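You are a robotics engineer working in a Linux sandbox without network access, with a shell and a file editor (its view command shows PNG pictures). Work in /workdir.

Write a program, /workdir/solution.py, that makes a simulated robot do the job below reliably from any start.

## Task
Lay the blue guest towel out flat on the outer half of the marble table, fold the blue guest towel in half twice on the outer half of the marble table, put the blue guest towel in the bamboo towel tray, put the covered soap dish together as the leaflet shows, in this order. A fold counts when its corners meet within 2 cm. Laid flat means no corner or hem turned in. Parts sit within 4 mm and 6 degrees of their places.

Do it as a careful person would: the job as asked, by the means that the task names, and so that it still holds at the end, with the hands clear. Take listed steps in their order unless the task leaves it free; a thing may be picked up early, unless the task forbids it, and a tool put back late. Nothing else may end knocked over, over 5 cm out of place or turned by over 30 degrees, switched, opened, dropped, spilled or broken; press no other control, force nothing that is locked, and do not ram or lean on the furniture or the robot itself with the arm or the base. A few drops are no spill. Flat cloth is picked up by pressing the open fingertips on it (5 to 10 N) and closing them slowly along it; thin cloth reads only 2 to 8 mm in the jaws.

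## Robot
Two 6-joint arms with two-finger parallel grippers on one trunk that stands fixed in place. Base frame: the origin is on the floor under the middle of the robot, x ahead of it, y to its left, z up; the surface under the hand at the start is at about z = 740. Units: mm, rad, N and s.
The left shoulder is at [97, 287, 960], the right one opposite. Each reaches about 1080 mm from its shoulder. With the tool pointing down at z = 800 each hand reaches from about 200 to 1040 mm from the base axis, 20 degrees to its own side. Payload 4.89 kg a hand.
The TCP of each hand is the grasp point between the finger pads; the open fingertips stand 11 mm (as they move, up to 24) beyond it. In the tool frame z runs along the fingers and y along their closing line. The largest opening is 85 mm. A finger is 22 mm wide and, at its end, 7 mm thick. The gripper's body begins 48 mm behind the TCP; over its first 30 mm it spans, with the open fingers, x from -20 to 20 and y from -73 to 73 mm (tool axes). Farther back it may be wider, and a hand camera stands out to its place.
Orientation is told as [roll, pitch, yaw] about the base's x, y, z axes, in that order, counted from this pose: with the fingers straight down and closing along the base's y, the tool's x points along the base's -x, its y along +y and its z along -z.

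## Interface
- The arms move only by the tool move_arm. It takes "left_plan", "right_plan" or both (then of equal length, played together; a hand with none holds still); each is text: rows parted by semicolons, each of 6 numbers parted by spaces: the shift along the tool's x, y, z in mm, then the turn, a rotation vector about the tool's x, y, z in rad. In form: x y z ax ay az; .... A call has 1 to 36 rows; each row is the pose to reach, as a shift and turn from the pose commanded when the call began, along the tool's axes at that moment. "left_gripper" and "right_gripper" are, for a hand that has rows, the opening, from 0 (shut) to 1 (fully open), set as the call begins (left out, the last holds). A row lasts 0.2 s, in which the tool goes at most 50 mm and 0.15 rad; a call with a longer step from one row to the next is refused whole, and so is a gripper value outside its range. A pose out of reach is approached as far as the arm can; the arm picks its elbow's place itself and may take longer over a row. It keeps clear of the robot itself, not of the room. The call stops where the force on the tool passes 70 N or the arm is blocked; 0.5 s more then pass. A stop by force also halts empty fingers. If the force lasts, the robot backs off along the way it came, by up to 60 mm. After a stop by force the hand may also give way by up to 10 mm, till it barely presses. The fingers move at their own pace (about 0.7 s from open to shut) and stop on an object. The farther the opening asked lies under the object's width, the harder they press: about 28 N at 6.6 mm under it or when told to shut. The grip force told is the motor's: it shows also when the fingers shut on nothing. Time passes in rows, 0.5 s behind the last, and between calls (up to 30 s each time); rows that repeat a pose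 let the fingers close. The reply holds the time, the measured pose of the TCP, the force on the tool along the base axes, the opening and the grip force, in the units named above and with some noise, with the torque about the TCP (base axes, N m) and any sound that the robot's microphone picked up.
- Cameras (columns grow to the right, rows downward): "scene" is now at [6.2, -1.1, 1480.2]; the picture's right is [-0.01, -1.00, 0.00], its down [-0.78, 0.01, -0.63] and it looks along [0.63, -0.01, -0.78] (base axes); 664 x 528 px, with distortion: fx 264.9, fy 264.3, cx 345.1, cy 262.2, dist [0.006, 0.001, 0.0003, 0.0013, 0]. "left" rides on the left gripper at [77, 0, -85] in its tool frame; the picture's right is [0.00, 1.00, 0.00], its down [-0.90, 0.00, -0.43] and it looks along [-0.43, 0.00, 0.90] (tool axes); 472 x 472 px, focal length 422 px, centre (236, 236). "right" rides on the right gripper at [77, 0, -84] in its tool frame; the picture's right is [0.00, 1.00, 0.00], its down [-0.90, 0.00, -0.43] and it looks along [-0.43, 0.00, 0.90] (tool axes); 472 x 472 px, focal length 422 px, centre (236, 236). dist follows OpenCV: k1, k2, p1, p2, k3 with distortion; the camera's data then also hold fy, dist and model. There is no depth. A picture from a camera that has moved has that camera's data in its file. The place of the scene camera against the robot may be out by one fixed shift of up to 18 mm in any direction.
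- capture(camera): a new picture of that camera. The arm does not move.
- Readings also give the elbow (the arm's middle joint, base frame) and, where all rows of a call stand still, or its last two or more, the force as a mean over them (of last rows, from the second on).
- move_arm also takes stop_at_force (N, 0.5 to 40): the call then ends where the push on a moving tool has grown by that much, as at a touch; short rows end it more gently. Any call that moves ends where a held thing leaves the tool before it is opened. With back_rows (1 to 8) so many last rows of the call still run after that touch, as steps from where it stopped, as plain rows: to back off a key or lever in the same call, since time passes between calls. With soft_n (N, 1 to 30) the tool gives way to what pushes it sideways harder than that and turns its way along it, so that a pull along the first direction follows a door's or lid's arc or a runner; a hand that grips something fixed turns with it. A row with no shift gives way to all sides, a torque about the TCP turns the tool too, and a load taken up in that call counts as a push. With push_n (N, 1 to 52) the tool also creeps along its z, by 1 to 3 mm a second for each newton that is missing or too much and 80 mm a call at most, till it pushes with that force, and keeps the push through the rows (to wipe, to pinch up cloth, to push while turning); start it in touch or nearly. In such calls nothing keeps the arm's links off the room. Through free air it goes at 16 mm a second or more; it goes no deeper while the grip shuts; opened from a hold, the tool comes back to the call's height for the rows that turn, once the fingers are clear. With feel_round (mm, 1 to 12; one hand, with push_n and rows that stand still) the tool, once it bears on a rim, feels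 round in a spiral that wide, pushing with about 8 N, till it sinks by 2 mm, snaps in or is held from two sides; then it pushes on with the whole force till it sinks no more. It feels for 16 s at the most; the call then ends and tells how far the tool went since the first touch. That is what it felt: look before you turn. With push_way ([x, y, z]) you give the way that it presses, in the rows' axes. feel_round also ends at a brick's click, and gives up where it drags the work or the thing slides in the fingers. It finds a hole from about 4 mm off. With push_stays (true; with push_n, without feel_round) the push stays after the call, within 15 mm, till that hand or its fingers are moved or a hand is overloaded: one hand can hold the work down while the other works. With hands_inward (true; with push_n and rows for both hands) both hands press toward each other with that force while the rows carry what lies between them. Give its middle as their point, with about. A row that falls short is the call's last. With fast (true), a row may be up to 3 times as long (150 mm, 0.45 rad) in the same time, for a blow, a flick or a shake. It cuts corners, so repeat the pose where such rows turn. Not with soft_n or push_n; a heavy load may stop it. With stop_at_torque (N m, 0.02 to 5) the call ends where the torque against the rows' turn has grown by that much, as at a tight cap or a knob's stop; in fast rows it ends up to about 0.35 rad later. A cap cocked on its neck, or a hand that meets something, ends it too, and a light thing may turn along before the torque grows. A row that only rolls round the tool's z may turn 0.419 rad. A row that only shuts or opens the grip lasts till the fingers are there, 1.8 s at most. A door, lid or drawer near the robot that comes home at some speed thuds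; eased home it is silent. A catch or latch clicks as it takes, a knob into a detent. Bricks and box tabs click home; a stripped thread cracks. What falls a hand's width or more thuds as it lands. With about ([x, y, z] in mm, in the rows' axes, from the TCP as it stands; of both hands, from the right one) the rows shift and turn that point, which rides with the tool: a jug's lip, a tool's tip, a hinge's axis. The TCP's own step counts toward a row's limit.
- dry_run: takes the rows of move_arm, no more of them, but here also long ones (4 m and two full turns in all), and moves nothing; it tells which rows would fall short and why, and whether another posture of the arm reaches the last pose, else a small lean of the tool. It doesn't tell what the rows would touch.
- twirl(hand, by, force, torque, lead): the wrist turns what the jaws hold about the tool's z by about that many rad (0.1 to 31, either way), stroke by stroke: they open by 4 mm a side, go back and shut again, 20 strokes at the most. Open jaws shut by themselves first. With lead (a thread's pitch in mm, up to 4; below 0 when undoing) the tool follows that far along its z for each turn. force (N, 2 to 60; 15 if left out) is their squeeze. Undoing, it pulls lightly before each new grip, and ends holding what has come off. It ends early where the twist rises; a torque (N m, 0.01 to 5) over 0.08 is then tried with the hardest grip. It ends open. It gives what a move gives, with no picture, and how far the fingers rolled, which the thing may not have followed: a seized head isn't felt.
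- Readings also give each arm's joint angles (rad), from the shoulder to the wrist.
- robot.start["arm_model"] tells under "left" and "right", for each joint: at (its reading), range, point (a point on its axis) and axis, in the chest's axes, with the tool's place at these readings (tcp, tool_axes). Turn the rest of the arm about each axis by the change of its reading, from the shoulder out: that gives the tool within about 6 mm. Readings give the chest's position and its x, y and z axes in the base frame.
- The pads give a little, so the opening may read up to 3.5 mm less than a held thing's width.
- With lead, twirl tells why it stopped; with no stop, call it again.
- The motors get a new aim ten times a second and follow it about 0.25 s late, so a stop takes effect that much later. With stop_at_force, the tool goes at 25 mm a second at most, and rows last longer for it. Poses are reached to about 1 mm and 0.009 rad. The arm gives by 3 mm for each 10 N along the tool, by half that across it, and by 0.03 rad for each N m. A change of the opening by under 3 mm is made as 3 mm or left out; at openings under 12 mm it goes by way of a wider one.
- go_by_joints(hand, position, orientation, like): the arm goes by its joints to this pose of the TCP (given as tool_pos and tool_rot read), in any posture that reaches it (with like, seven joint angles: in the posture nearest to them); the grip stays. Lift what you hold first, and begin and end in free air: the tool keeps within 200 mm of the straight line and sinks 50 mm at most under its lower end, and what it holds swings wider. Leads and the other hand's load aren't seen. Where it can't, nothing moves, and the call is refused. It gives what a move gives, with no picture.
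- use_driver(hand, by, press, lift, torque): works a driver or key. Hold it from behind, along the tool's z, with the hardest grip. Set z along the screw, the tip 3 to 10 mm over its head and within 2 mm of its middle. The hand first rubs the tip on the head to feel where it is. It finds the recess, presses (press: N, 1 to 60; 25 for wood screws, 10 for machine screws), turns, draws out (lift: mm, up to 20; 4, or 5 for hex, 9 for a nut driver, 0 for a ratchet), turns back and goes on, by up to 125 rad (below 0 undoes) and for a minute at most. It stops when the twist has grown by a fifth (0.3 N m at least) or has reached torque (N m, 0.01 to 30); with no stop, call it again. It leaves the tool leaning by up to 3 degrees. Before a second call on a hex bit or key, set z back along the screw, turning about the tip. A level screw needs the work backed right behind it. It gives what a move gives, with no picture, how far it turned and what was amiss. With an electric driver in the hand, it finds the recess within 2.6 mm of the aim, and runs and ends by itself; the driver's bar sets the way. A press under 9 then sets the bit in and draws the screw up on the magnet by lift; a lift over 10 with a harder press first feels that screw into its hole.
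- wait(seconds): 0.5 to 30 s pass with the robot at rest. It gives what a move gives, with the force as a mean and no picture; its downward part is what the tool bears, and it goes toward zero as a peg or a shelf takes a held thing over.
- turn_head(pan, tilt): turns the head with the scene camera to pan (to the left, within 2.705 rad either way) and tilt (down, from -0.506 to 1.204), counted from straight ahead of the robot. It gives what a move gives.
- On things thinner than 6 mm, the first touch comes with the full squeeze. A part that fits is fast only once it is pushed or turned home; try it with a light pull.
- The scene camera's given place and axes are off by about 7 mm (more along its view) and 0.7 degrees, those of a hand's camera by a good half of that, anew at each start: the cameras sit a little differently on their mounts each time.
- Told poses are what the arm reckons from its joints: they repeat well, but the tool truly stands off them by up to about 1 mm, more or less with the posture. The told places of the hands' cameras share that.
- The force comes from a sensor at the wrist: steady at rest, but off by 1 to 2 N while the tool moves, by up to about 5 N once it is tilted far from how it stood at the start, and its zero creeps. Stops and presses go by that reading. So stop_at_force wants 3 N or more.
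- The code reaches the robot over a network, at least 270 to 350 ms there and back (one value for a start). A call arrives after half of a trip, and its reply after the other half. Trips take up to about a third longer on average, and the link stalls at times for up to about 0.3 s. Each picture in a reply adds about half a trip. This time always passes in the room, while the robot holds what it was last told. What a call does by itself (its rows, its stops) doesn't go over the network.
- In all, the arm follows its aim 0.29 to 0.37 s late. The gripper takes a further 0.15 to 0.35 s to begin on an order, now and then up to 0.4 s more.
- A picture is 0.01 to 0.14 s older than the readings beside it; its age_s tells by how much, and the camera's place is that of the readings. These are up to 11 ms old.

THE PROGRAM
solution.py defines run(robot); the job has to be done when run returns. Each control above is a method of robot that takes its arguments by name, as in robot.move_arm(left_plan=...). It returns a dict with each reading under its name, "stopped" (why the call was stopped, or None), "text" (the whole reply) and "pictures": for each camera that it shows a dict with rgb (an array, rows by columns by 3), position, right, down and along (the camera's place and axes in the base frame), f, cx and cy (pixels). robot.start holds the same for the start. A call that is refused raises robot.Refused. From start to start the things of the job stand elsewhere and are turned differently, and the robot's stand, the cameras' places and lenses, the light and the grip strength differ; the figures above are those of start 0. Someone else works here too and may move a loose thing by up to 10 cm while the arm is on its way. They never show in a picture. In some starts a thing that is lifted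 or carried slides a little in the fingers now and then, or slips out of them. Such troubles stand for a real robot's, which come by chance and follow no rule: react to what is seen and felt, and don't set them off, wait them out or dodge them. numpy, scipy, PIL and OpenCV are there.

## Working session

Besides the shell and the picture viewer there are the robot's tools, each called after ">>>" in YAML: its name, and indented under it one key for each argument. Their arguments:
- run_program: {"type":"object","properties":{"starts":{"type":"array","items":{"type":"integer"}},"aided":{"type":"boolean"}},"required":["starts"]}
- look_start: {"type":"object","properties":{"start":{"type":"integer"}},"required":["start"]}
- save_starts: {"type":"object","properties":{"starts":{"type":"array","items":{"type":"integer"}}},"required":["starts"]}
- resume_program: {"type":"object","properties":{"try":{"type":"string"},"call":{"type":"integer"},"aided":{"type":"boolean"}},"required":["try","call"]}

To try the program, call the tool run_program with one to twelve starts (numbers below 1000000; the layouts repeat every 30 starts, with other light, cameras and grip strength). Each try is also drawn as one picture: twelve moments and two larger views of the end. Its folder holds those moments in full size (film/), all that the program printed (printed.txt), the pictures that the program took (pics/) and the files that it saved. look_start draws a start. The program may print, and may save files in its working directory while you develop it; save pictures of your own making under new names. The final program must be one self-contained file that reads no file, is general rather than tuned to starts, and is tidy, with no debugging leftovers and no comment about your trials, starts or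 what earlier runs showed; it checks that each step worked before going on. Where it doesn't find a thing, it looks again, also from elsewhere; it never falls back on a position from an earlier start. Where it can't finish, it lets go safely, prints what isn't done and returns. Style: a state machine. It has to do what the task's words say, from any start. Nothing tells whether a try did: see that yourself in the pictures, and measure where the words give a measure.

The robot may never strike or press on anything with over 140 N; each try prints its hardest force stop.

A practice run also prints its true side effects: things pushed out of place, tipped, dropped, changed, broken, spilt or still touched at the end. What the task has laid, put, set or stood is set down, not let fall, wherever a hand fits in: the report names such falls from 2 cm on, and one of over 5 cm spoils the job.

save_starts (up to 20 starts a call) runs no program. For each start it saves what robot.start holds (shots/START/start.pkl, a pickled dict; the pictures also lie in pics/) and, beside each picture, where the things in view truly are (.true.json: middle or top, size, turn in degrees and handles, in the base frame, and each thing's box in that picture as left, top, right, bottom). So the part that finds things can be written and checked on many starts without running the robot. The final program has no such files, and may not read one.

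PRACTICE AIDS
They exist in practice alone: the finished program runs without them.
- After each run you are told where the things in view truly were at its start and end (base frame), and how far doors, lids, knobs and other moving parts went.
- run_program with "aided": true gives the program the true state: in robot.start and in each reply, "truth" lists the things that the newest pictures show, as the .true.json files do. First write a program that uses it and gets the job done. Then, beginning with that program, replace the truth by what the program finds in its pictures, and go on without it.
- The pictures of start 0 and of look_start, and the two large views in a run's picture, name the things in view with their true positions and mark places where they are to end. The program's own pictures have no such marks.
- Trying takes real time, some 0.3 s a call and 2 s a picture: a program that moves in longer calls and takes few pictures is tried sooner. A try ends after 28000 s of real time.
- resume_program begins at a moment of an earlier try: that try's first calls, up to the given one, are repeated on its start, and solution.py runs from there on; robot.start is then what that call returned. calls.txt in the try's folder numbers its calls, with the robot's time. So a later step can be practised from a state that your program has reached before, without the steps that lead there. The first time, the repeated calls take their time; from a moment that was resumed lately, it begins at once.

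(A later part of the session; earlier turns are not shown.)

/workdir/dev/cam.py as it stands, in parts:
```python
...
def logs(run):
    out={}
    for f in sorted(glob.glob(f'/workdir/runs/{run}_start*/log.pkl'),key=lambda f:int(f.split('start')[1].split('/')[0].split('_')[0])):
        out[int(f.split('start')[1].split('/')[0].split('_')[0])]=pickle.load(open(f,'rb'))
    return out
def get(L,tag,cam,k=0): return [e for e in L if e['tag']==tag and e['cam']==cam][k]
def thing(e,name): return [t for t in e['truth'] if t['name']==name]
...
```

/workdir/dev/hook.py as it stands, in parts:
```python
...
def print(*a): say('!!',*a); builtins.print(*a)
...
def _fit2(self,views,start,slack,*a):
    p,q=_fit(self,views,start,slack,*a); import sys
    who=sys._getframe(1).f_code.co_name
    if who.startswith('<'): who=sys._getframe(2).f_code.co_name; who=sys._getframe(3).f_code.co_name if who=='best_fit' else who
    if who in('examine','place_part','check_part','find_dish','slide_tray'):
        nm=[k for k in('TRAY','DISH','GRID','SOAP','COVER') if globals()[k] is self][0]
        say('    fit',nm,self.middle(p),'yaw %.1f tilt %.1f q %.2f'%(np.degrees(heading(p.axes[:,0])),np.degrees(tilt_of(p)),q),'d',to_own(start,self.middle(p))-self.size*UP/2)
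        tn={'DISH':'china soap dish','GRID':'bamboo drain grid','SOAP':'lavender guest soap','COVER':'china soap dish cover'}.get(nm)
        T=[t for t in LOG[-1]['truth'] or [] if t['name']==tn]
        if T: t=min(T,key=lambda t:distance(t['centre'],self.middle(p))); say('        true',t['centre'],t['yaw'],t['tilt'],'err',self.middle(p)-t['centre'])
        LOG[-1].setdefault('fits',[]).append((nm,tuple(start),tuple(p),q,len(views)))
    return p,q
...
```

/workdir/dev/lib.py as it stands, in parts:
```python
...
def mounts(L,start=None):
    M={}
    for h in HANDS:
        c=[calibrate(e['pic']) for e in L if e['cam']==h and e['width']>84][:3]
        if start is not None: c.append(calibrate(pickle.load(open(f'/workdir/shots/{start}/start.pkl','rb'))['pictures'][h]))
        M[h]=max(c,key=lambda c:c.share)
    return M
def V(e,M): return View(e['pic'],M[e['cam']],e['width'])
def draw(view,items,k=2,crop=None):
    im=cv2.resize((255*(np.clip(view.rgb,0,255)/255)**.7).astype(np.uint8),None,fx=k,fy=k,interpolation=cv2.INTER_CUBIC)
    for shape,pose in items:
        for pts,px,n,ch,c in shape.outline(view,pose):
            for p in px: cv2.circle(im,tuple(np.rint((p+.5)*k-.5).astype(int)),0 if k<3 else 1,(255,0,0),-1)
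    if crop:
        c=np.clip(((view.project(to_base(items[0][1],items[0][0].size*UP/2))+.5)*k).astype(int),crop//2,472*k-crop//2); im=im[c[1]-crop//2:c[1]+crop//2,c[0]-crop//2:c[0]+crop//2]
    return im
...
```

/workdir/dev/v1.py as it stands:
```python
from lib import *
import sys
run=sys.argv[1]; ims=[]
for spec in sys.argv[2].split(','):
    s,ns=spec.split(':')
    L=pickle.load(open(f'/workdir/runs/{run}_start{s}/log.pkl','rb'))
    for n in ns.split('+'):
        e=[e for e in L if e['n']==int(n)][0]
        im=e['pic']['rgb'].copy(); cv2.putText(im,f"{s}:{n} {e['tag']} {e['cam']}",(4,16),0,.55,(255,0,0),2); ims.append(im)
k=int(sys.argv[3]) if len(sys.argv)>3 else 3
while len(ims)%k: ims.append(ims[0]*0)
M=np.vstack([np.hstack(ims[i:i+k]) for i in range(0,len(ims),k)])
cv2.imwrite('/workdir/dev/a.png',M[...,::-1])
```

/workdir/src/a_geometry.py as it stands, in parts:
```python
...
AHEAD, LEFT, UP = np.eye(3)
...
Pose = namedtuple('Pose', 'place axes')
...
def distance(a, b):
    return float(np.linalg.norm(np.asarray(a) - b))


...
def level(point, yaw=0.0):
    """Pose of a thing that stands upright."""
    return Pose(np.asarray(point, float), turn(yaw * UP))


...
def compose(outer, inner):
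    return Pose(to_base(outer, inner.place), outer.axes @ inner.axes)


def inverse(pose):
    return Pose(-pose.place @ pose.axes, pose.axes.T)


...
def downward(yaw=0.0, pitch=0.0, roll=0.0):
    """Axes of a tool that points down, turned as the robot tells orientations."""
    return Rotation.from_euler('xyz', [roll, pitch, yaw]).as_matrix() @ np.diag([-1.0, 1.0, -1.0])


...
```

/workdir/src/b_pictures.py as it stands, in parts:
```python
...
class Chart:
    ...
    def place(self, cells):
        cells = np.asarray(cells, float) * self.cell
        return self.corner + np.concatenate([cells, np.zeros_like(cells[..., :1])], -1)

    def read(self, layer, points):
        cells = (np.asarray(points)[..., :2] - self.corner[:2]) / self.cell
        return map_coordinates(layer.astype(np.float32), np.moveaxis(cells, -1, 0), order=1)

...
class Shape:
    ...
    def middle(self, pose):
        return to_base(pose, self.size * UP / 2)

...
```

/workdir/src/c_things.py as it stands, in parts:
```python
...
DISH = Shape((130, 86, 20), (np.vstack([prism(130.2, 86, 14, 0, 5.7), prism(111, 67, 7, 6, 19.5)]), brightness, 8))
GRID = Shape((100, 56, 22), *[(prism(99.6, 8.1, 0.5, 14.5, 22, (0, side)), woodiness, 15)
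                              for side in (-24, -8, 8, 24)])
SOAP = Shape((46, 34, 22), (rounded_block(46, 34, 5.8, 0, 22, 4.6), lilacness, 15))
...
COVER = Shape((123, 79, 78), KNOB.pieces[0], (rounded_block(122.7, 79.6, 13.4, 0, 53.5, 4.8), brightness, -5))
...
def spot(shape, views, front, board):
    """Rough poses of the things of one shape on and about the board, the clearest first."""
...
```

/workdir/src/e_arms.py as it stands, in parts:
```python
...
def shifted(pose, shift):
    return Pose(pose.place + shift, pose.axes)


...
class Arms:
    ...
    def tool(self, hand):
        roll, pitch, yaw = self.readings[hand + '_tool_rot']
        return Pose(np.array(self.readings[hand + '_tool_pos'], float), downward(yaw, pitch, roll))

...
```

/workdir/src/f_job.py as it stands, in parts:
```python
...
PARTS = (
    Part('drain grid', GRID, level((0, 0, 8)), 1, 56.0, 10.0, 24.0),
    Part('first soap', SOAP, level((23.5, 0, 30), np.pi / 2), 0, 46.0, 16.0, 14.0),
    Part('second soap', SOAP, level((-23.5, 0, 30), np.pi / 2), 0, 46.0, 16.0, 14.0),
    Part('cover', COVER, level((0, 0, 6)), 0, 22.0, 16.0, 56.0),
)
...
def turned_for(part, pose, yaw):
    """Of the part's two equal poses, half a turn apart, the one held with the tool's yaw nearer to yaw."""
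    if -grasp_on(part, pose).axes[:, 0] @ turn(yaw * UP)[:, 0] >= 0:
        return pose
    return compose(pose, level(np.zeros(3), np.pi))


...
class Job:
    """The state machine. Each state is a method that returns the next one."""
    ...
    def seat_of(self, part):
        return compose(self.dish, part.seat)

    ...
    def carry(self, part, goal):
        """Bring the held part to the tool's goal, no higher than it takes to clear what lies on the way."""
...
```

```bash
cd /workdir && cat > dev/d.sh <<'EOF'
#!/bin/sh
# compact dish log: RUN START [from] [count]
sed -n '/find_dish/,$p' /workdir/runs/$1_start$2/log.txt | grep -v towel | sed 's/stopped in row \([0-9]*\) (left hand): the force on the tool changed.*/STOP \1/; s/; the commanded.*//; s/ d \[.*//; s/ \+/ /g; s/\[ /[/g' | awk '/^ true/{printf " <%s",$0; next}{printf "\n%s",$0}' | tail -n +${3:-1} | head -${4:-60} | cut -c1-170
EOF
chmod +x dev/d.sh; dev/d.sh 016 2 1 48; echo; echo ======; dev/d.sh 016 25 1 60
```

```text
find_dish (call 6)
 7 9.6 7 r [465.1 -470.1 1059.5] F[0 0 0] w85.2 
 8 10.9 2 l [481. 405.6 1249.5] F[0 0 0] w85.2 
 10 14.9 11 l [671.6 372.6 875.1] F[0 0 -1] w85.2 
 12 17.0 3 l [672.5 407.3 879.6] F[0 0 0] w85.2 
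 fit DISH [620.2 405.2 757.4] yaw 90.3 tilt 0.3 q 1.00 < true [620.0, 405.0, 758.0] -90.0 0 err [0.2 0.2 -0.6]
 fit DISH [620.2 405.2 757.4] yaw 90.3 tilt 0.3 q 1.00 < true [620.0, 405.0, 758.0] -90.0 0 err [0.2 0.2 -0.6]
 fit DISH [628. 405.1 757.6] yaw 90.2 tilt 0.5 q 0.54 < true [620.0, 405.0, 758.0] -90.0 0 err [8. 0.1 -0.4]
fetch_part (call 13)
 14 21.1 13 l [471.8 496.8 873.9] F[0 0 0] w85.2 
 fit GRID [473.4 445.9 757.5] yaw 86.0 tilt 2.2 q 0.86 < true [474.0, 445.0, 759.0] -94.0 0 err [-0.6 0.9 -1.5]
 16 23.3 3 l [473.6 446. 862.9] F[0 1 0] w85.2 
 fit GRID [473.4 445.9 757.5] yaw 85.9 tilt 2.0 q 0.65 < true [474.0, 445.0, 759.0] -94.0 0 err [-0.6 0.9 -1.5]
 18 25.9 2 l [475.5 447.1 813.5] F[0 0 0] w68.4 
 19 28.3 7 l [475.2 447.1 778.8] F[0 0 1] w68.4 stop_at_force 
 20 30.0 1 l [475.2 447.2 779. ] F[0 0 1] w56.4 
place_part (call 20)
 21 33.4 12 l [621.2 405.3 811.1] F[0 0 -1] w56.4 
 fit GRID [620.8 403.7 788.1] yaw 90.2 tilt 1.5 q 0.50 < true [621.0, 404.0, 791.0] -90.0 2 err [-0.2 -0.3 -2.9]
 fit DISH [620.1 404.6 757.4] yaw 90.2 tilt 0.3 q 0.04 < true [681.0, 395.0, 758.0] -89.0 0 err [-60.9 9.6 -0.6]
 23 37.2 12 l [474.2 446.5 791.7] F[0 0 0] w56.4 
 24 39.7 7 l [474.4 446.8 779.3] F[0 0 1] w56.4 stop_at_force STOP 7
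 25 41.3 1 l [474.4 446.8 779.3] F[0 0 0] w68.0 
 26 42.8 3 l [475.9 446.8 824.7] F[0 0 0] w68.0 
find_dish (call 26)
 27 44.0 1 r [465. -470.4 1059.2] F[0 0 0] w85.2 
 28 45.3 2 l [475.6 447.8 880. ] F[0 0 -1] w68.0 
 29 48.7 12 l [479.1 407.6 1250.4] F[0 0 0] w84.8 
 31 52.8 12 l [730.6 364.1 873.6] F[0 0 0] w84.8 
 33 55.0 3 l [733. 397.6 879. ] F[0 0 1] w84.8 
 fit DISH [681.3 394.9 758. ] yaw 90.8 tilt 0.1 q 0.73 < true [681.0, 395.0, 758.0] -89.0 0 err [0.3 -0.1 0. ]
 fit DISH [681.2 395. 757.3] yaw 90.8 tilt 0.5 q 0.59 < true [681.0, 395.0, 758.0] -89.0 0 err [0.2 -0. -0.7]
 fit DISH [689.2 395.1 758.4] yaw 90.7 tilt 0.2 q 0.45 < true [681.0, 395.0, 758.0] -89.0 0 err [8.2 0.1 0.4]
fetch_part (call 34)
 35 59.1 13 l [471.5 496.1 874. ] F[0 0 0] w84.8 
 fit GRID [472.9 445.7 757.8] yaw 85.7 tilt 2.1 q 0.85 < true [474.0, 445.0, 759.0] -94.0 0 err [-1.1 0.7 -1.2]
 37 61.3 3 l [472.9 446.4 863.6] F[0 1 0] w84.8 
 fit GRID [473. 445.5 757.9] yaw 85.6 tilt 0.8 q 0.67 < true [474.0, 445.0, 759.0] -94.0 0 err [-1. 0.5 -1.1]
 39 63.2 2 l [474.3 446.7 813.8] F[0 0 0] w68.0 
 40 65.6 7 l [474.6 445.9 778.5] F[0 0 0] w68.0 stop_at_force 
 41 67.1 1 l [474.5 445.9 778.7] F[0 0 1] w56.0 
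place_part (call 41)
 42 71.7 18 l [682.3 394.4 811.9] F[0 0 0] w56.0 
 fit GRID [681.6 393. 789.9] yaw 90.9 tilt 0.5 q 0.46 < true [682.0, 393.0, 792.0] -89.0 1 err [-0.4 0. -2.1]
 fit DISH [683.3 396.5 758. ] yaw 91.0 tilt 0.1 q 0.17 < true [724.0, 387.0, 758.0] -90.0 0 err [-40.7 9.5 0. ]
 44 73.6 2 l [681.3 396.3 806.6] F[0 0 0] w56.0 
 45 75.6 10 l [681.6 396.5 799. ] F[0 0 1] w56.0 stop_at_force STOP 6

======

find_dish (call 6)
 7 10.0 8 r [562.3 -488.4 1059.8] F[0 0 1] w85.2 
 8 11.4 2 l [578.2 354.9 1249.8] F[0 -1 0] w85.2 
 10 15.5 11 l [769.5 320.9 874.2] F[-1 0 1] w85.2 
 12 17.6 3 l [770. 354.3 878.8] F[0 -1 0] w85.2 
 fit DISH [720. 355.1 758.9] yaw 90.2 tilt 0.2 q 1.00 < true [720.0, 355.0, 758.0] -90.0 0 err [-0. 0.1 0.9]
 fit DISH [714.3 355. 756.9] yaw 89.9 tilt 0.5 q 0.39 < true [720.0, 355.0, 758.0] -90.0 0 err [-5.7 -0. -1.1]
 fit DISH [727. 355. 756.8] yaw 90.2 tilt 0.5 q 0.44 < true [720.0, 355.0, 758.0] -90.0 0 err [7. -0. -1.2]
fetch_part (call 13)
 14 20.5 7 l [581.8 499. 870.2] F[0 -1 0] w85.2 
 fit GRID [584.3 450.6 755.5] yaw 35.8 tilt 8.2 q 0.78 < true [584.0, 451.0, 755.0] -144.0 5 err [0.3 -0.4 0.5]
 16 22.6 3 l [583.5 448.3 861.3] F[0 0 0] w85.2 
 fit GRID [583.8 451. 754.8] yaw 35.9 tilt 6.2 q 0.65 < true [584.0, 451.0, 755.0] -144.0 5 err [-0.2 0. -0.2]
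 18 25.2 2 l [587.7 455.2 810. ] F[0 -1 0] w68.4 
 19 27.7 7 l [585.3 452.1 775. ] F[0 0 0] w68.4 stop_at_force 
 20 29.3 1 l [585.3 452.2 775.2] F[0 0 1] w56.0 
place_part (call 20)
 21 33.7 17 l [719.4 354.6 812.3] F[0 0 0] w56.0 
 fit GRID [719.1 355.4 790.7] yaw 89.8 tilt 0.7 q 0.65 < true [719.0, 355.0, 792.0] -90.0 1 err [0.1 0.4 -1.3]
 fit DISH [724.7 356. 758.9] yaw 85.9 tilt 0.2 q 0.53 < true [728.0, 339.0, 758.0] -95.0 0 err [-3.3 17. 0.9]
 23 37.5 16 l [589.1 448.3 850.5] F[1 0 0] w46.4 stopped in row 12 (left hand): the held thing left the tool
!! Interrupted: stopped in row 12 (left hand): the held thing left the tool
recover (call 23)
 24 38.9 2 l [588.9 448.3 899.9] F[0 -1 1] w46.4 
look_for_part (call 24)
 25 42.0 10 l [578.4 355.2 1250.2] F[0 0 0] w85.2 
fetch_part (call 26)
 27 45.8 10 l [613.1 478.5 874.1] F[0 -1 0] w85.2 
 fit GRID [616. 427.2 758.5] yaw 49.5 tilt 7.6 q 0.76 < true [615.0, 428.0, 759.0] -130.0 0 err [1. -0.8 -0.5]
 29 47.9 3 l [617.2 425.7 864.9] F[0 0 0] w85.2 
 fit GRID [615.3 427.7 759.1] yaw 49.7 tilt 2.7 q 0.71 < true [615.0, 428.0, 759.0] -130.0 0 err [0.3 -0.3 0.1]
 31 50.5 2 l [615.5 430.1 814.6] F[1 -1 0] w68.4 
 32 52.9 7 l [615.2 428.2 779.4] F[0 -1 1] w68.4 stop_at_force 
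 33 54.6 1 l [615.1 428.2 779.5] F[0 0 1] w56.4 
place_part (call 33)
 34 57.6 10 l [719.4 353.7 812.1] F[0 0 0] w56.4 
 fit GRID [719. 354.5 790.4] yaw 90.2 tilt 3.2 q 0.61 < true [719.0, 354.0, 791.0] -90.0 3 err [0. 0.5 -0.6]
 fit DISH [718.4 354.9 758.9] yaw 89.7 tilt 0.2 q 0.02 < true [776.0, 334.0, 758.0] -77.0 0 err [-57.6 20.9 0.9]
 36 61.5 11 l [615.5 428.6 792.3] F[0 -1 0] w56.4 
 37 64.0 7 l [615.6 428.6 779.6] F[-1 0 1] w56.4 stop_at_force STOP 7
 38 65.6 1 l [615.6 428.6 779.7] F[-1 0 0] w68.4 
 39 67.2 3 l [615.1 431. 823.7] F[0 -1 -1] w68.4 
find_dish (call 39)
 40 68.5 1 r [562.5 -488.4 1059.4] F[0 0 1] w85.2 
 41 69.9 2 l [615.1 431.2 879.7] F[0 0 0] w68.4 
 42 72.9 10 l [577.4 354.6 1250.1] F[0 -1 0] w85.2 
 44 77.1 12 l [825.4 301. 873.6] F[-2 0 1] w85.2 
 46 79.3 3 l [827.2 333.5 879.1] F[0 0 -1] w85.2 
 fit DISH [776.3 334.2 759.1] yaw 103.2 tilt 0.2 q 0.94 < true [776.0, 334.0, 758.0] -77.0 0 err [0.3 0.2 1.1]
 fit DISH [776.3 334.2 758.8] yaw 103.2 tilt 0.2 q 0.78 < true [776.0, 334.0, 758.0] -77.0 0 err [0.3 0.2 0.8]
 fit DISH [783.5 335.8 757.4] yaw 102.6 tilt 0.8 q 0.33 < true [776.0, 334.0, 758.0] -77.0 0 err [7.5 1.8 -0.6]
fetch_part (call 47)
 48 82.7 9 l [613.1 478.7 874.2] F[0 -1 1] w85.2 
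 fit GRID [616.7 427.6 758.2] yaw 49.5 tilt 7.8 q 0.76 < true [616.0, 428.0, 759.0] -130.0 0 err [0.7 -0.4 -0.8]
 50 84.8 3 l [618. 425.1 863.7] F[0 0 0] w85.2 
 fit GRID [616.1 427.7 759.2] yaw 49.7 tilt 4.8 q 0.73 < true [616.0, 428.0, 759.0] -130.0 0 err [0.1 -0.3 0.2]
 52 86.7 2 l [613.9 431.7 815.1] F[0 -1 1] w63.2 
 53 89.2 7 l [615.3 428.7 780.2] F[0 0 1] w63.2 stop_at_force 
 54 90.8 1 l [615.3 428.9 780.2] F[0 0 1] w56.8 
```

```bash
cd /workdir && grep -n "^21\b\|^ *21 " runs/016_start2/calls.txt | cut -c1-1500; ls runs/016_start2/film | head -20
```

```text
21:21 33.4 s move_arm
00_0s.png
01_17s.png
02_30s.png
03_49s.png
04_67s.png
05_100s.png
06_113s.png
07_133s.png
08_175s.png
09_210s.png
10_233s.png
11_262s.png
```

```bash
cd /workdir/dev && cat > t13.py <<'EOF'
from lib import *
exec(open('/workdir/src/f_job.py').read())
class A:
    aim={'left':Pose(np.array([475.2,447.2,779.]),downward(np.radians(86)))}
    def move(s,*legs,hold=0):
        for l in legs: print(l.poses['left'].place,l.step)
j=Job.__new__(Job); j.arms=A(); j.dish=level((620,405,747.4),np.radians(90.3)); j.seated=0; j.loose={GRID:[],SOAP:[],COVER:[level((733,405,748),1.57)]}
pose=level((473.4,445.9,746.5),np.radians(86)); j.held=compose(inverse(j.arms.aim['left']),pose)
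seat=turned_for(PARTS[0],j.seat_of(PARTS[0]),1.5)
j.carry(PARTS[0],shifted(compose(seat,inverse(j.held)),24*UP))
EOF
python3 t13.py; python3 v1.py 016 2:17+22+43,25:22+35 5
```

```text
[475.2 447.2 777. ] 22
[493.51 442.1  777.  ] 22
[511.82 437.01 777.  ] 22
[530.14 431.91 796.4 ] 22
[548.45 426.82 796.4 ] 22
[566.76 421.72 796.4 ] 22
[585.07 416.62 796.4 ] 22
[603.39 411.53 796.4 ] 22
[621.7  406.43 796.4 ] 22
[621.7  406.43 811.9 ] 22
```

View /workdir/dev/a.png

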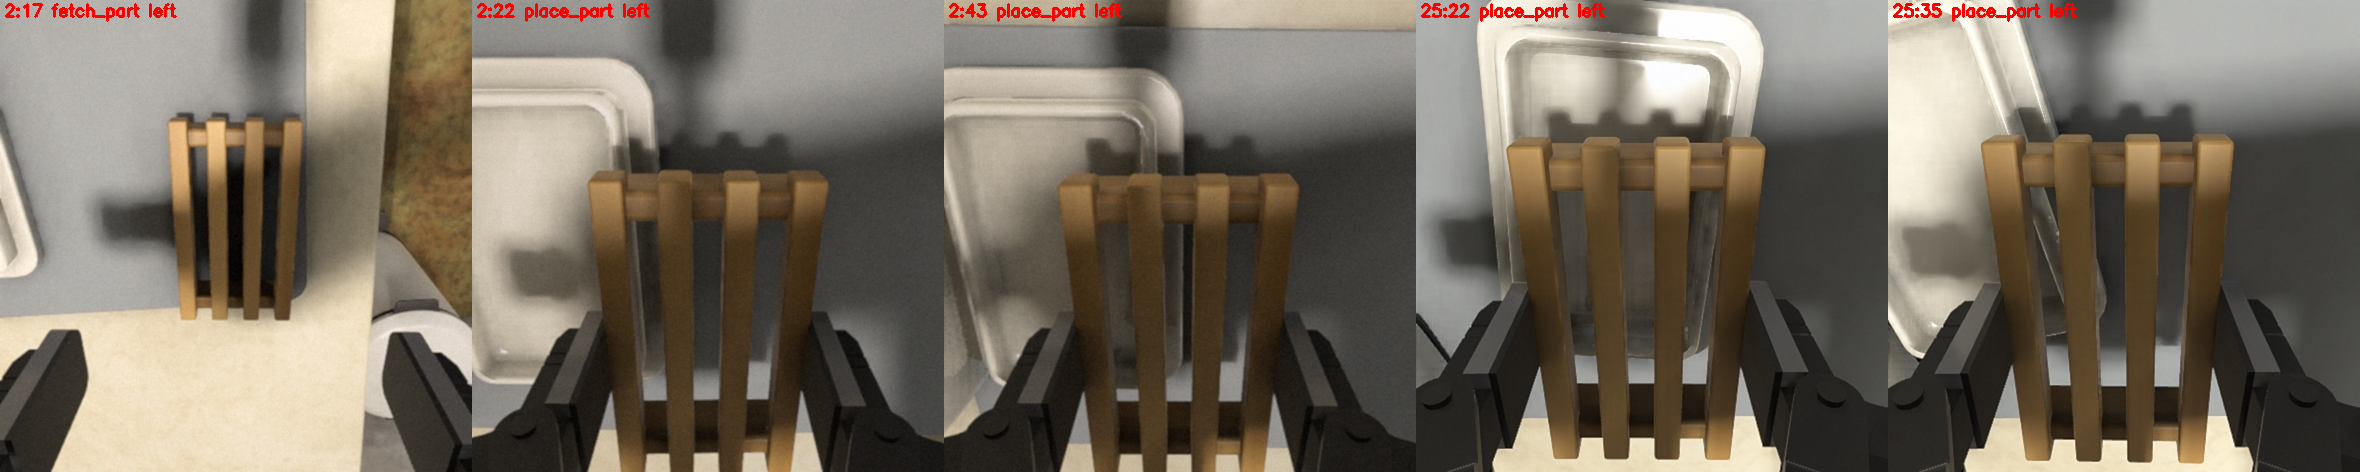

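```bash
cd /workdir && dev/d.sh 016 0 17 170 | grep -v "fit DISH.*q \(1.00\|0.[6-9]\)" | grep -v "w8[45]\.[0-9] $" | cut -c1-135
```

```text
 20 29.8 1 l [513.4 442. 775.5] F[0 1 0] w56.1 
place_part (call 20)
 21 34.3 17 l [619.8 355.2 811.3] F[0 0 -1] w56.1 
 fit GRID [619.4 355. 789.7] yaw 89.5 tilt 1.4 q 0.70 < true [621.0, 354.0, 791.0] -90.0 1 err [-1.6 1. -1.3]
 23 36.2 2 l [619.9 356.2 807.1] F[0 0 0] w56.1 
 24 39.4 10 l [620.1 356.2 788.2] F[0 0 0] w56.1 stop_at_force STOP 10
 25 41.0 1 l [620.1 356.2 788.3] F[0 0 0] w65.9 
 26 42.5 2 l [619.8 356.5 818.1] F[0 0 0] w65.9 
check_part (call 26)
 fit GRID [619.8 355.3 767.3] yaw 90.1 tilt 0.6 q 0.78 < true [621.0, 355.0, 767.0] -90.0 0 err [-1.2 0.3 0.3]
fetch_part (call 28)
 fit SOAP [428.1 293. 757.1] yaw -99.8 tilt 16.7 q 1.00 < true [429.0, 292.0, 757.0] -98.0 18 err [-0.9 1. 0.1]
 fit SOAP [428.2 292.5 756.3] yaw -98.0 tilt 19.5 q 1.00 < true [429.0, 292.0, 757.0] -98.0 18 err [-0.8 0.5 -0.7]
 33 52.7 3 l [412. 293.2 805.1] F[0 1 1] w58.0 
 34 55.1 7 l [423.4 292.1 771.8] F[-1 0 0] w58.0 stop_at_force 
 35 57.0 1 l [423.2 292.1 771.8] F[-1 1 1] w46.0 
place_part (call 35)
 36 63.6 28 l [619.4 380. 818.9] F[0 0 -1] w46.0 
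 fit SOAP [619. 380.8 803.5] yaw -179.8 tilt 4.2 q 1.00 < true [620.0, 380.0, 803.0] -180.0 1 err [-1. 0.8 0.5]
 38 65.5 2 l [619.3 380.6 812.7] F[0 0 0] w46.0 
 39 67.5 5 l [619.3 380.5 805.9] F[0 0 1] w46.0 stop_at_force STOP 5
 40 69.1 1 l [619.3 380.5 805.9] F[0 0 0] w56.1 
 41 70.6 2 l [619.3 382.1 835.3] F[0 0 -1] w56.1 
check_part (call 41)
 fit SOAP [618.6 379.6 789.3] yaw 180.0 tilt 1.5 q 0.98 < true [620.0, 380.0, 789.0] 180.0 0 err [-1.4 -0.4 0.3]
fetch_part (call 43)
 fit SOAP [618.8 381.7 788.6] yaw 0.1 tilt 2.6 q 0.99 < true [620.0, 380.0, 789.0] 180.0 0 err [-1.2 1.7 -0.4]
 fit SOAP [619. 381.7 787.3] yaw -0.5 tilt 0.9 q 0.81 < true [620.0, 380.0, 789.0] 180.0 0 err [-1. 1.7 -1.7]
 48 83.1 2 l [618.9 381.7 839.4] F[0 0 0] w58.0 
 49 85.5 7 l [618.8 381.7 804.5] F[0 0 0] w58.0 stop_at_force 
 50 87.3 1 l [618.7 381.7 804.5] F[0 0 0] w46.0 
place_part (call 50)
 51 89.2 4 l [618.7 377.7 820.2] F[0 0 -1] w46.0 
 fit SOAP [618.3 376.3 804.9] yaw -0.1 tilt 4.6 q 1.00 < true [620.0, 376.0, 805.0] 180.0 1 err [-1.7 0.3 -0.1]
 53 91.1 2 l [618. 377.2 811.8] F[0 0 0] w46.0 
 54 93.1 5 l [617.9 377.4 805.9] F[0 0 1] w46.0 stop_at_force STOP 5
 55 94.7 1 l [617.9 377.4 805.9] F[0 0 0] w56.1 
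 56 96.1 2 l [617.8 374.6 836. ] F[0 0 0] w56.1 
check_part (call 56)
 fit SOAP [617.7 377.3 790. ] yaw 179.5 tilt 3.2 q 0.96 < true [619.0, 377.0, 789.0] 180.0 0 err [-1.3 0.3 1. ]
fetch_part (call 58)
 fit SOAP [617.5 378.9 788.6] yaw -0.2 tilt 2.7 q 1.00 < true [619.0, 377.0, 789.0] 180.0 0 err [-1.5 1.9 -0.4]
 fit SOAP [617.7 378.9 787.9] yaw -0.5 tilt 0.5 q 0.77 < true [619.0, 377.0, 789.0] 180.0 0 err [-1.3 1.9 -1.1]
 63 105.2 2 l [617.7 378.9 838.9] F[0 0 1] w52.7 
 64 107.6 7 l [617.5 378.9 804.5] F[0 1 1] w52.7 stop_at_force 
 65 109.2 1 l [617.4 378.9 804.6] F[0 1 0] w46.0 
place_part (call 65)
 66 111.1 4 l [619. 380.7 819.5] F[-1 0 0] w46.0 
 fit SOAP [618.8 379. 804.3] yaw -0.1 tilt 6.0 q 0.98 < true [620.0, 379.0, 804.0] 180.0 1 err [-1.2 -0. 0.3]
 68 113.0 2 l [618.1 379.9 812.4] F[0 0 0] w46.0 
 69 114.9 5 l [618. 379.9 806.3] F[0 0 0] w46.0 stop_at_force STOP 5
 70 116.5 1 l [617.9 379.9 806.3] F[0 0 0] w56.1 
 71 118.0 2 l [618. 376.1 835.7] F[0 0 -1] w56.1 
check_part (call 71)
 fit SOAP [617.9 379.4 790.7] yaw 179.5 tilt 1.6 q 0.97 < true [619.0, 379.0, 789.0] 180.0 0 err [-1.1 0.4 1.7]
fetch_part (call 73)
 fit SOAP [514.3 264.7 758.7] yaw -32.8 tilt 4.9 q 0.97 < true [515.0, 263.0, 759.0] 147.0 0 err [-0.7 1.7 -0.3]
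 fit SOAP [514.3 264.3 758.1] yaw -33.7 tilt 3.7 q 0.90 < true [515.0, 263.0, 759.0] 147.0 0 err [-0.7 1.3 -0.9]
 78 126.0 2 l [516.8 267. 809.9] F[0 0 0] w58.0 
 79 128.4 7 l [515.5 265.4 775.2] F[0 0 0] w58.0 stop_at_force 
 80 130.0 1 l [515.4 264.8 775.2] F[0 0 0] w46.0 
place_part (call 80)
 81 133.4 12 l [618.7 332.9 819.8] F[0 0 0] w46.0 
 fit SOAP [618.5 331.7 804.2] yaw 0.0 tilt 1.1 q 0.61 < true [620.0, 332.0, 803.0] -180.0 4 err [-1.5 -0.3 1.2]
 83 135.4 2 l [618.8 334.2 812.9] F[0 0 0] w46.0 
 84 137.4 5 l [619.1 334.3 806.3] F[0 0 2] w46.0 stop_at_force STOP 5
 85 139.1 1 l [619.1 334.3 806.4] F[0 0 0] w56.1 
 86 140.5 2 l [619. 333.2 835.9] F[0 0 -1] w56.1 
check_part (call 86)
 fit SOAP [618. 379.2 790.9] yaw 179.7 tilt 1.1 q 0.85 < true [619.0, 379.0, 789.0] 180.0 0 err [-1. 0.2 1.9]
 fit SOAP [618.7 334.9 790.3] yaw 179.7 tilt 2.6 q 0.95 < true [620.0, 334.0, 789.0] -180.0 0 err [-1.3 0.9 1.3]
fetch_part (call 88)
 fit SOAP [618.5 335.4 789.3] yaw -0.0 tilt 5.4 q 1.00 < true [620.0, 334.0, 789.0] -180.0 0 err [-1.5 1.4 0.3]
 fit SOAP [618.6 335.3 789.6] yaw 0.1 tilt 6.0 q 0.71 < true [620.0, 334.0, 789.0] -180.0 0 err [-1.4 1.3 0.6]
 93 148.8 2 l [618.2 340.8 840.8] F[0 1 0] w58.0 
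 94 151.3 7 l [618.2 337. 806.1] F[0 1 0] w58.0 stop_at_force 
 95 153.1 1 l [618.2 337.1 806.2] F[0 1 0] w46.0 
place_part (call 95)
 96 155.1 5 l [618.6 332.7 819.2] F[0 1 0] w46.0 
 fit SOAP [618.5 331.3 802.3] yaw -0.0 tilt 0.9 q 0.60 < true [619.0, 331.0, 802.0] -180.0 6 err [-0.5 0.3 0.3]
 98 157.1 2 l [619.2 334. 814. ] F[0 0 0] w46.0 
 99 159.0 5 l [619.4 333.9 808.5] F[1 0 1] w46.0 stop_at_force STOP 5
 100 160.6 1 l [619.3 333.8 808.6] F[0 0 0] w56.1 
 101 162.0 2 l [619. 333.3 838.7] F[0 0 0] w56.1 
check_part (call 101)
 fit SOAP [618. 379.3 790.4] yaw 179.7 tilt 2.0 q 0.82 < true [619.0, 379.0, 789.0] 180.0 0 err [-1. 0.3 1.4]
 fit SOAP [619.1 334.3 789.9] yaw 179.6 tilt 3.1 q 1.00 < true [620.0, 333.0, 789.0] 180.0 0 err [-0.9 1.3 0.9]
fetch_part (call 103)
 fit COVER [743.4 454.9 786.8] yaw -104.9 tilt 6.7 q 0.77 < true [744.0, 455.0, 786.0] -105.0 6 err [-0.6 -0.1 0.8]
 fit COVER [743.6 454.5 786.1] yaw -105.1 tilt 6.6 q 0.77 < true [744.0, 455.0, 786.0] -105.0 6 err [-0.4 -0.5 0.1]
 108 172.7 2 l [744.3 463.8 867.5] F[0 1 0] w34.4 
 109 175.2 7 l [744.5 459.9 833.2] F[0 1 0] w34.4 stop_at_force 
 110 177.0 1 l [744.5 459.9 833.2] F[0 0 0] w23.9 
place_part (call 110)
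 111 180.8 14 l [619.9 355.9 895.4] F[0 0 -2] w23.9 
 fit COVER [619.1 356. 848.2] yaw -89.9 tilt 0.9 q 0.51 < true [620.0, 356.0, 848.0] -90.0 0 err [-0.9 -0. 0.2]
 113 183.3 5 l [618.9 356.2 859.1] F[0 0 -2] w23.9 
 114 186.4 10 l [619. 356.1 842.3] F[0 0 -2] w23.9 stop_at_force STOP 10
 115 188.6 1 l [619.1 356.1 842.4] F[0 0 0] w31.5 
 116 190.0 2 l [617.9 356.4 872. ] F[0 0 -1] w31.5 
check_part (call 116)
 fit COVER [618.8 356.1 794.5] yaw 90.0 tilt 0.3 q 0.82 < true [620.0, 356.0, 795.0] -90.0 0 err [-1.2 0.1 -0.5]
finish (call 118)
wall 464
```

```bash
cd /workdir/dev && cat > t14.py <<'EOF'
from lib import *
NM={'DISH':'china soap dish','GRID':'bamboo drain grid','SOAP':'lavender guest soap','COVER':'china soap dish cover'}
for s,L in logs('016').items():
    if s==1: continue
    M=mounts(L); R={}
    for e in L:
        for nm,st,p,q,nv in e.get('fits',[]):
            if q<.55 or nm not in NM: continue
            sh=globals()[nm]; p=Pose(*p); T=thing(e,NM[nm])
            if not T: continue
            t=min(T,key=lambda t:distance(t['centre'],sh.middle(p))); v=V(e,M)
            err=(sh.middle(p)-t['centre'])@v.tool.axes
            if distance(err,0)<6: R.setdefault((nm,e['tag'][:5]+str(nv)),[]).append(err)
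    print(s,'cal %.2f'%M['left'].share,' '.join('%s/%s%s'%(k[0][:2],k[1],np.round(np.mean(R[k],0),1)) for k in [('DISH','find_2'),('SOAP','fetch2'),('SOAP','place1'),('DISH','place1'),('SOAP','check1'),('DISH','check1')] if k in R).replace('[ ','[').replace('  ',' '))
EOF
python3 t14.py; cd ..; for s in 15 20; do dev/d.sh 016 $s 60 170 | grep -v "fit DISH.*q \(1.00\|0.[6-9]\)" | grep -v "w8[45]\.[0-9] $" | cut -c1-135 | tail -n +$([ $s = 15 ] && echo 1 || echo 1) | head -24; echo; done
```

```text
0 cal 0.98 DI/find_2[0.3 0.6 0. ] SO/fetch2[-1.  1.1 0.7] SO/place1[0.1 0.8 -0.4] DI/place1[-1.3 0.7 -0. ] SO/check1[-0.5 0.7 -1.2] DI/check1[-1.3 0.8 0. ]
2 cal 0.90 DI/find_2[-0.4 0.1 0.4]
4 cal 0.98 DI/find_2[-0.2 -0.5 0.6] SO/fetch2[0.1 -0.4 0.7] SO/place1[-0.4 0.1 0.3] DI/place1[-1.3 0.1 0.6] SO/check1[-0.4 -0.1 0.3] DI/check1[-0.8 -0.  0.7]
8 cal 0.95 DI/find_2[-0.6 -1.7 -0.2] SO/fetch2[-1.7 -0.2 0.2] SO/place1[-0.6 0.6 -0.4] DI/place1[-1.4 -0.2 -0.1] SO/check1[-1.  0.8 -1.8] DI/check1[-0.6 0. -0. ]
15 cal 0.98 DI/find_2[-0.2 0.3 0.1] SO/fetch2[0.4 -0.3 -1.3] SO/place1[0.5 -0.4 -0.2] DI/place1[-1.2 0. -0. ] SO/check1[-0.2 -0.5 -0.6] DI/check1[-1. -0.2 0.1]
20 cal 0.93 DI/find_2[0.3 -0.7 -0. ] SO/fetch2[-0.2 -0.8 0.9] SO/place1[-0.1 0. -0.6] DI/place1[0.5 -0.1 0.1] SO/check1[0.  0.2 -1.1] DI/check1[-1.  0.  0.2]
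21 cal 0.92 DI/find_2[-1.7 0.3 -1.3] SO/fetch2[-0.5 0.8 -1.8] DI/place1[-1.2 0.3 -1.5] DI/check1[-1.3 0.4 -1.6]
25 cal 0.99 DI/find_2[-0. -0.2 -0.7]
26 cal 1.00 DI/find_2[-1.3 -0.2 -0.4] SO/fetch2[-1.4 -0.3 0.9] SO/place1[0.5 -0.5 -0.2] DI/place1[-1.2 -0.6 -0.3] SO/check1[0.5 -1.1 -1.4] DI/check1[-1. -0.6 -0.2]
28 cal 0.99 DI/find_2[0.3 -0.3 -1.1] SO/fetch2[0. -0.  1.1] SO/place1[0.4 -0. -0.6] DI/place1[-0. -0.2 -1.3] SO/check1[1.3 -0.1 -1.8] DI/check1[0.  0.1 -1.4]
29 cal 0.97 DI/find_2[-0.9 -1.1 -0.5] SO/fetch2[-0.3 -0.4 0. ] SO/place1[0.7 -0.4 -0.4] DI/place1[-0.2 -0.7 -0.3] SO/check1[0.9 -0.2 -1.5] DI/check1[-0.1 -0.8 -0.3]
 fit SOAP [719.3 480.1 789.2] yaw -179.9 tilt 12.8 q 0.90 < true [720.0, 480.0, 790.0] -180.0 1 err [-0.7 0.1 -0.8]
 53 87.2 3 l [720.2 475.5 825.8] F[-1 -1 -1] w46.1 
 54 89.2 5 l [719.9 475.9 820.6] F[-1 -1 1] w46.1 stop_at_force STOP 5
 55 90.8 1 l [719.9 475.9 820.6] F[-1 -1 0] w55.9 
 56 92.2 2 l [720.1 469.3 849.2] F[0 -1 0] w55.9 
check_part (call 56)
 fit SOAP [719.5 525.3 788.9] yaw -179.1 tilt 0.2 q 0.00 < true [720.0, 481.0, 789.0] -180.0 0 err [-0.5 44.3 -0.1]
 fit SOAP [719.3 481.3 790.3] yaw -179.9 tilt 1.3 q 1.00 < true [720.0, 481.0, 789.0] -180.0 0 err [-0.7 0.3 1.3]
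look_for_part (call 58)
fetch_part (call 60)
 fit SOAP [719.6 480.5 789. ] yaw -179.7 tilt 1.6 q 0.97 < true [720.0, 481.0, 789.0] -180.0 0 err [-0.4 -0.5 0. ]
 fit SOAP [719.4 481.4 790.2] yaw -179.7 tilt 1.2 q 0.98 < true [720.0, 481.0, 789.0] -180.0 0 err [-0.6 0.4 1.2]
 65 105.7 2 l [720.4 482.9 842.6] F[0 0 0] w58.0 
 66 108.1 7 l [720.3 482.3 807. ] F[0 0 0] w58.0 stop_at_force 
 67 109.8 1 l [720.3 482.3 807.3] F[0 0 1] w46.1 
place_part (call 67)
 68 112.0 6 l [720.6 528.3 819.9] F[0 -1 -1] w46.1 
 fit SOAP [720.4 527.3 802.4] yaw 179.8 tilt 4.4 q 1.00 < true [721.0, 527.0, 802.0] 180.0 1 err [-0.6 0.3 0.4]
 70 113.9 2 l [719.6 530.1 814.8] F[0 0 0] w46.1 
 71 115.9 5 l [719.4 529.9 808.7] F[0 0 0] w46.1 stop_at_force STOP 5
 72 117.5 1 l [719.3 530. 809.2] F[-1 0 1] w55.6 
 73 118.8 2 l [719.4 532.7 838.6] F[0 0 0] w55.6 
check_part (call 73)
 fit SOAP [718.7 528.4 789.5] yaw -179.7 tilt 1.6 q 1.00 < true [719.0, 529.0, 789.0] -180.0 0 err [-0.3 -0.6 0.5]

place_part (call 52)
 53 92.8 4 l [620.2 505.3 812.5] F[0 1 0] w56.1 
 fit GRID [620.3 504.6 789.9] yaw -89.8 tilt 1.8 q 0.57 < true [621.0, 505.0, 792.0] 90.0 2 err [-0.7 -0.4 -2.1]
 fit DISH [620.2 505.3 758.3] yaw 90.1 tilt 0.2 q 0.18 < true [626.0, 487.0, 758.0] -90.0 0 err [-5.8 18.3 0.3]
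 55 94.7 2 l [619.5 504.9 808.1] F[0 0 0] w56.1 
 56 96.8 10 l [619.6 505.1 799.8] F[-1 0 -1] w56.1 stop_at_force STOP 6
 57 111.7 2 l [621.6 506.2 788.5] F[0 0 2] w56.1 push_n feel_round stopped in row 2 (left hand): it sank and bears again, or is held fr
 58 113.3 1 l [621.6 506.2 788.5] F[-1 1 0] w66.0 
 59 114.7 2 l [621.7 506.4 817.9] F[0 0 0] w66.0 
check_part (call 59)
 fit GRID [621.1 504.8 766.9] yaw 90.9 tilt 2.3 q 0.83 < true [622.0, 506.0, 767.0] 91.0 0 err [-0.9 -1.2 -0.1]
 fit DISH [623. 500.3 758.3] yaw 90.6 tilt 0.2 q 0.43 < true [624.0, 482.0, 758.0] -89.0 0 err [-1. 18.3 0.3]
fetch_part (call 61)
 fit SOAP [470.2 403.8 757. ] yaw -116.3 tilt 14.1 q 0.97 < true [470.0, 405.0, 758.0] -116.0 15 err [0.2 -1.2 -1. ]
 fit SOAP [470. 403.8 757.2] yaw -115.9 tilt 14.3 q 0.97 < true [470.0, 405.0, 758.0] -116.0 15 err [-0. -1.2 -0.8]
 66 123.5 2 l [468.8 391.3 806.9] F[-1 0 -1] w58.1 
 67 125.9 7 l [469.7 399.7 772.7] F[-1 0 -1] w58.1 stop_at_force 
 68 127.7 1 l [469.7 399.8 772.9] F[-1 0 0] w45.9 
place_part (call 68)
 69 131.5 14 l [619.4 529. 819.5] F[-1 0 0] w45.9 
 fit SOAP [619.2 528.5 801.4] yaw -179.2 tilt 2.4 q 0.97 < true [620.0, 529.0, 801.0] -179.0 0 err [-0.8 -0.5 0.4]
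 fit DISH [622.9 503.9 758.3] yaw 90.5 tilt 0.2 q 0.23 < true [624.0, 482.0, 758.0] -89.0 0 err [-1.1 21.9 0.3]
 71 135.8 14 l [469.2 401.5 785.8] F[-1 -1 -1] w45.9 
 72 138.0 7 l [469.2 401.4 776.4] F[-1 -1 -1] w45.9 stop_at_force STOP 7
```

```bash
cd /workdir && for s in 0 4 8 15 26 28 29; do echo -n "$s: "; dev/d.sh 016 $s 1 400 | awk '/^(place|check)_part/{st=substr($1,1,1)} /^(fetch|find|look)/{st=""} st&&/fit/{for(i=1;i<=NF;i++) if($i=="q") printf "%s%s%s ", st, substr($2,1,1), substr($(i+1),1,4)} END{print ""}'; done; dev/d.sh 016 15 42 19 | cut -c1-135; echo; dev/d.sh 016 15 84 40 | grep -v "w8[45]\.[0-9] $"| cut -c1-135; echo;  dev/d.sh 016 4 1 200 | grep -B8 -A8 Interr | cut -c1-135
```

```text
0: pG0.70 pD1.00 cG0.78 cD0.99 pS1.00 pD0.86 cS0.98 cD0.98 pS1.00 pD1.00 cS0.96 cD0.99 pS0.98 pD1.00 cS0.97 cD0.99 pS0.61 pD0.98 cS0.85 cS0.95 cD0.99 pS0.60 pD0.92 cS0.82 cS1.00 cD0.99 pC0.51 pD0.88 cC0.82 cD0.69 
4: pG0.65 pD0.98 cG0.89 cD0.98 pS1.00 pD0.84 cS1.00 cD0.99 pS1.00 pD1.00 cS1.00 cS0.93 cD0.98 pC0.66 pD0.90 cC0.87 cD0.81 
8: pG0.57 pD1.00 cG0.69 cD1.00 pS0.96 pD0.85 cS1.00 cD0.98 pS1.00 pD1.00 cS0.98 cS0.84 cD0.98 pC0.50 pD0.86 cC0.67 cD0.51 
15: pG0.69 pD0.84 cG0.80 cD1.00 pS1.00 pD0.85 cS0.99 cD1.00 pS0.90 pD0.78 cS0.00 cS1.00 cD0.88 pS1.00 pD0.65 cS1.00 cD0.88 
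26: pG0.52 pD0.00 pG0.50 pD0.93 cG0.72 cD0.97 pS0.99 pD1.00 cS0.88 cD0.98 pS0.61 pD0.97 cS0.76 cS0.98 cD0.98 pC0.59 pD0.95 cC0.72 cD0.82 
28: pG0.53 pD0.00 pG0.58 pD0.71 cG0.80 cD0.89 pS0.91 pD0.99 cS0.95 cD0.81 pS0.57 pD0.97 cS0.75 cS0.91 cD0.95 pC0.66 pD0.91 cC0.71 cD0.84 
29: pG0.67 pD0.88 cG0.80 cD1.00 pS0.96 pD1.00 cS0.98 cD1.00 pS1.00 pD1.00 cS0.99 cD1.00 pS0.95 pD1.00 cS1.00 cS0.85 cD0.98 pC0.67 pD0.90 cC0.88 cD0.86 
 38 62.9 2 l [720.2 532.2 814.7] F[0 -1 -1] w46.1 
 39 64.8 5 l [720.4 532.2 808. ] F[0 -1 0] w46.1 stop_at_force STOP 5
 40 66.3 1 l [720.3 532.2 808.1] F[0 -1 0] w55.6 
 41 67.7 2 l [720.6 535.3 837.7] F[0 0 -1] w55.6 
check_part (call 41)
 42 69.3 3 l [718.6 487.8 880.3] F[0 0 -1] w85.2 
 fit SOAP [719.6 528.8 789.1] yaw 179.7 tilt 1.1 q 0.99 < true [720.0, 529.0, 789.0] 180.0 0 err [-0.4 -0.2 0.1]
 fit DISH [719.5 504.1 757.9] yaw 90.1 tilt 0.3 q 1.00 < true [720.0, 505.0, 758.0] -90.0 0 err [-0.5 -0.9 -0.1]
fetch_part (call 43)
 44 72.3 7 l [634. 623.5 870.6] F[0 0 0] w85.2 
 fit SOAP [631. 572.5 759.1] yaw -137.2 tilt 1.3 q 1.00 < true [631.0, 573.0, 759.0] -137.0 0 err [0. -0.5 0.1]
 46 74.3 3 l [631.1 572.3 860.7] F[0 0 0] w85.2 
 fit SOAP [630.7 573.2 760.1] yaw -137.0 tilt 1.3 q 0.99 < true [631.0, 573.0, 759.0] -137.0 0 err [-0.3 0.2 1.1]
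 48 76.9 2 l [631.2 573.7 812. ] F[0 0 0] w58.5 
 49 79.2 7 l [630.9 573.9 776.5] F[0 0 0] w58.5 stop_at_force 
 50 80.9 1 l [631.1 573.8 776.8] F[0 0 0] w46.1 
place_part (call 50)
 51 85.1 16 l [719.9 480.7 818.8] F[0 0 -1] w46.1 
 fit SOAP [719.3 480.1 789.2] yaw -179.9 tilt 12.8 q 0.90 < true [720.0, 480.0, 790.0] -180.0 1 err [-0.7 0.1 -0.8]

 fit DISH [720.2 503.7 758. ] yaw 90.8 tilt 0.3 q 0.65 < true [720.0, 505.0, 758.0] -90.0 0 err [0.2 -1.3 0. ]
 70 113.9 2 l [719.6 530.1 814.8] F[0 0 0] w46.1 
 71 115.9 5 l [719.4 529.9 808.7] F[0 0 0] w46.1 stop_at_force STOP 5
 72 117.5 1 l [719.3 530. 809.2] F[-1 0 1] w55.6 
 73 118.8 2 l [719.4 532.7 838.6] F[0 0 0] w55.6 
check_part (call 73)
 fit SOAP [718.7 528.4 789.5] yaw -179.7 tilt 1.6 q 1.00 < true [719.0, 529.0, 789.0] -180.0 0 err [-0.3 -0.6 0.5]
 fit DISH [719.5 504.2 758. ] yaw 90.0 tilt 0.3 q 0.88 < true [720.0, 505.0, 758.0] -90.0 0 err [-0.5 -0.8 -0. ]
fetch_part (call 75)
look_for_part (call 75)
fetch_part (call 77)
look_for_part (call 77)
fetch_part (call 79)
look_for_part (call 79)
fetch_part (call 81)
look_for_part (call 81)
fetch_part (call 83)
look_for_part (call 83)
fetch_part (call 85)
look_for_part (call 85)
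fetch_part (call 87)
look_for_part (call 87)
fetch_part (call 89)
look_for_part (call 89)
fetch_part (call 91)
look_for_part (call 91)
fetch_part (call 93)
look_for_part (call 93)
!! Giving up: could not find the second soap
finish (call 93)

 fit SOAP [426.4 379.4 757.8] yaw -52.3 tilt 8.9 q 1.00 < true [427.0, 380.0, 757.0] 127.0 13 err [-0.6 -0.6 0.8]
 46 72.5 3 l [427.3 380.3 859.2] F[0 0 0] w84.7 
 fit SOAP [426.9 379.3 756. ] yaw -52.0 tilt 7.5 q 0.98 < true [427.0, 380.0, 757.0] 127.0 13 err [-0.1 -0.7 -1. ]
 48 74.9 2 l [420.4 378.2 807.1] F[1 0 0] w58.1 
 49 77.2 7 l [424.5 379.2 772.7] F[1 0 0] w58.1 stop_at_force 
 50 79.0 1 l [424.5 379.3 772.9] F[0 0 0] w46.9 
place_part (call 50)
 51 82.8 19 l [619.7 380.9 858.9] F[0 0 0] w36.0 stopped in row 16 (left hand): the held thing left the tool
!! Interrupted: stopped in row 16 (left hand): the held thing left the tool
recover (call 51)
 52 83.9 1 l [619.4 380.8 899.9] F[1 0 -1] w36.0 
look_for_part (call 52)
 53 87.2 12 l [480.5 403.3 1250.3] F[0 0 0] w85.0 
fetch_part (call 54)
 55 91.3 12 l [527.6 433.9 870.2] F[0 0 0] w85.0 
 fit SOAP [526.9 383.6 757. ] yaw -179.1 tilt 1.4 q 1.00 < true [527.0, 385.0, 759.0] 1.0 180 err [-0.1 -1.4 -2. ]
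 57 93.3 3 l [526.8 383.6 858.6] F[0 0 0] w85.0 
```

```bash
cd /workdir/dev && cat > t15.py <<'EOF'
from lib import *
LL=logs('016'); ims=[]
for s,n,fr,by in ((15,77,498,505),(4,43,398,405),(4,54,398,405)):
    L=LL[s]; M=mounts(L); e=[e for e in L if e['n']<=n and e['tag'] in('look_for_part','find_dish') and e['pic']['position'][2]>1200][-1]; v=V(e,M); b=level((fr+210,by,740))
    it=[]
    for sh,nm in((SOAP,'S'),(COVER,'C'),(GRID,'G'),(DISH,'D')):
        P=spot(sh,[v],fr,b); print(s,e['n'],nm,[p.place.round() for p in P]); it+=[(sh,p) for p in P]
    ims.append(draw(v,it,2)[100:700,150:800])
cv2.imwrite('a.png',np.hstack(ims)[...,::-1])
EOF
python3 t15.py
```

```text
15 77 S [array([732., 530., 749.])]
15 77 C [array([846., 574., 743.])]
15 77 G [array([724., 505., 750.])]
15 77 D [array([874., 577., 747.]), array([724., 505., 746.])]
4 9 S [array([719., 331., 748.]), array([427., 379., 748.])]
4 9 C [array([758., 467., 747.]), array([526., 330., 745.])]
4 9 G [array([532., 346., 746.])]
4 9 D [array([623., 405., 745.]), array([791., 473., 746.])]
4 54 S [array([528., 385., 748.]), array([632., 429., 749.])]
4 54 C [array([757., 466., 748.])]
4 54 G [array([623., 404., 750.])]
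4 54 D [array([791., 473., 746.]), array([623., 404., 745.])]
```

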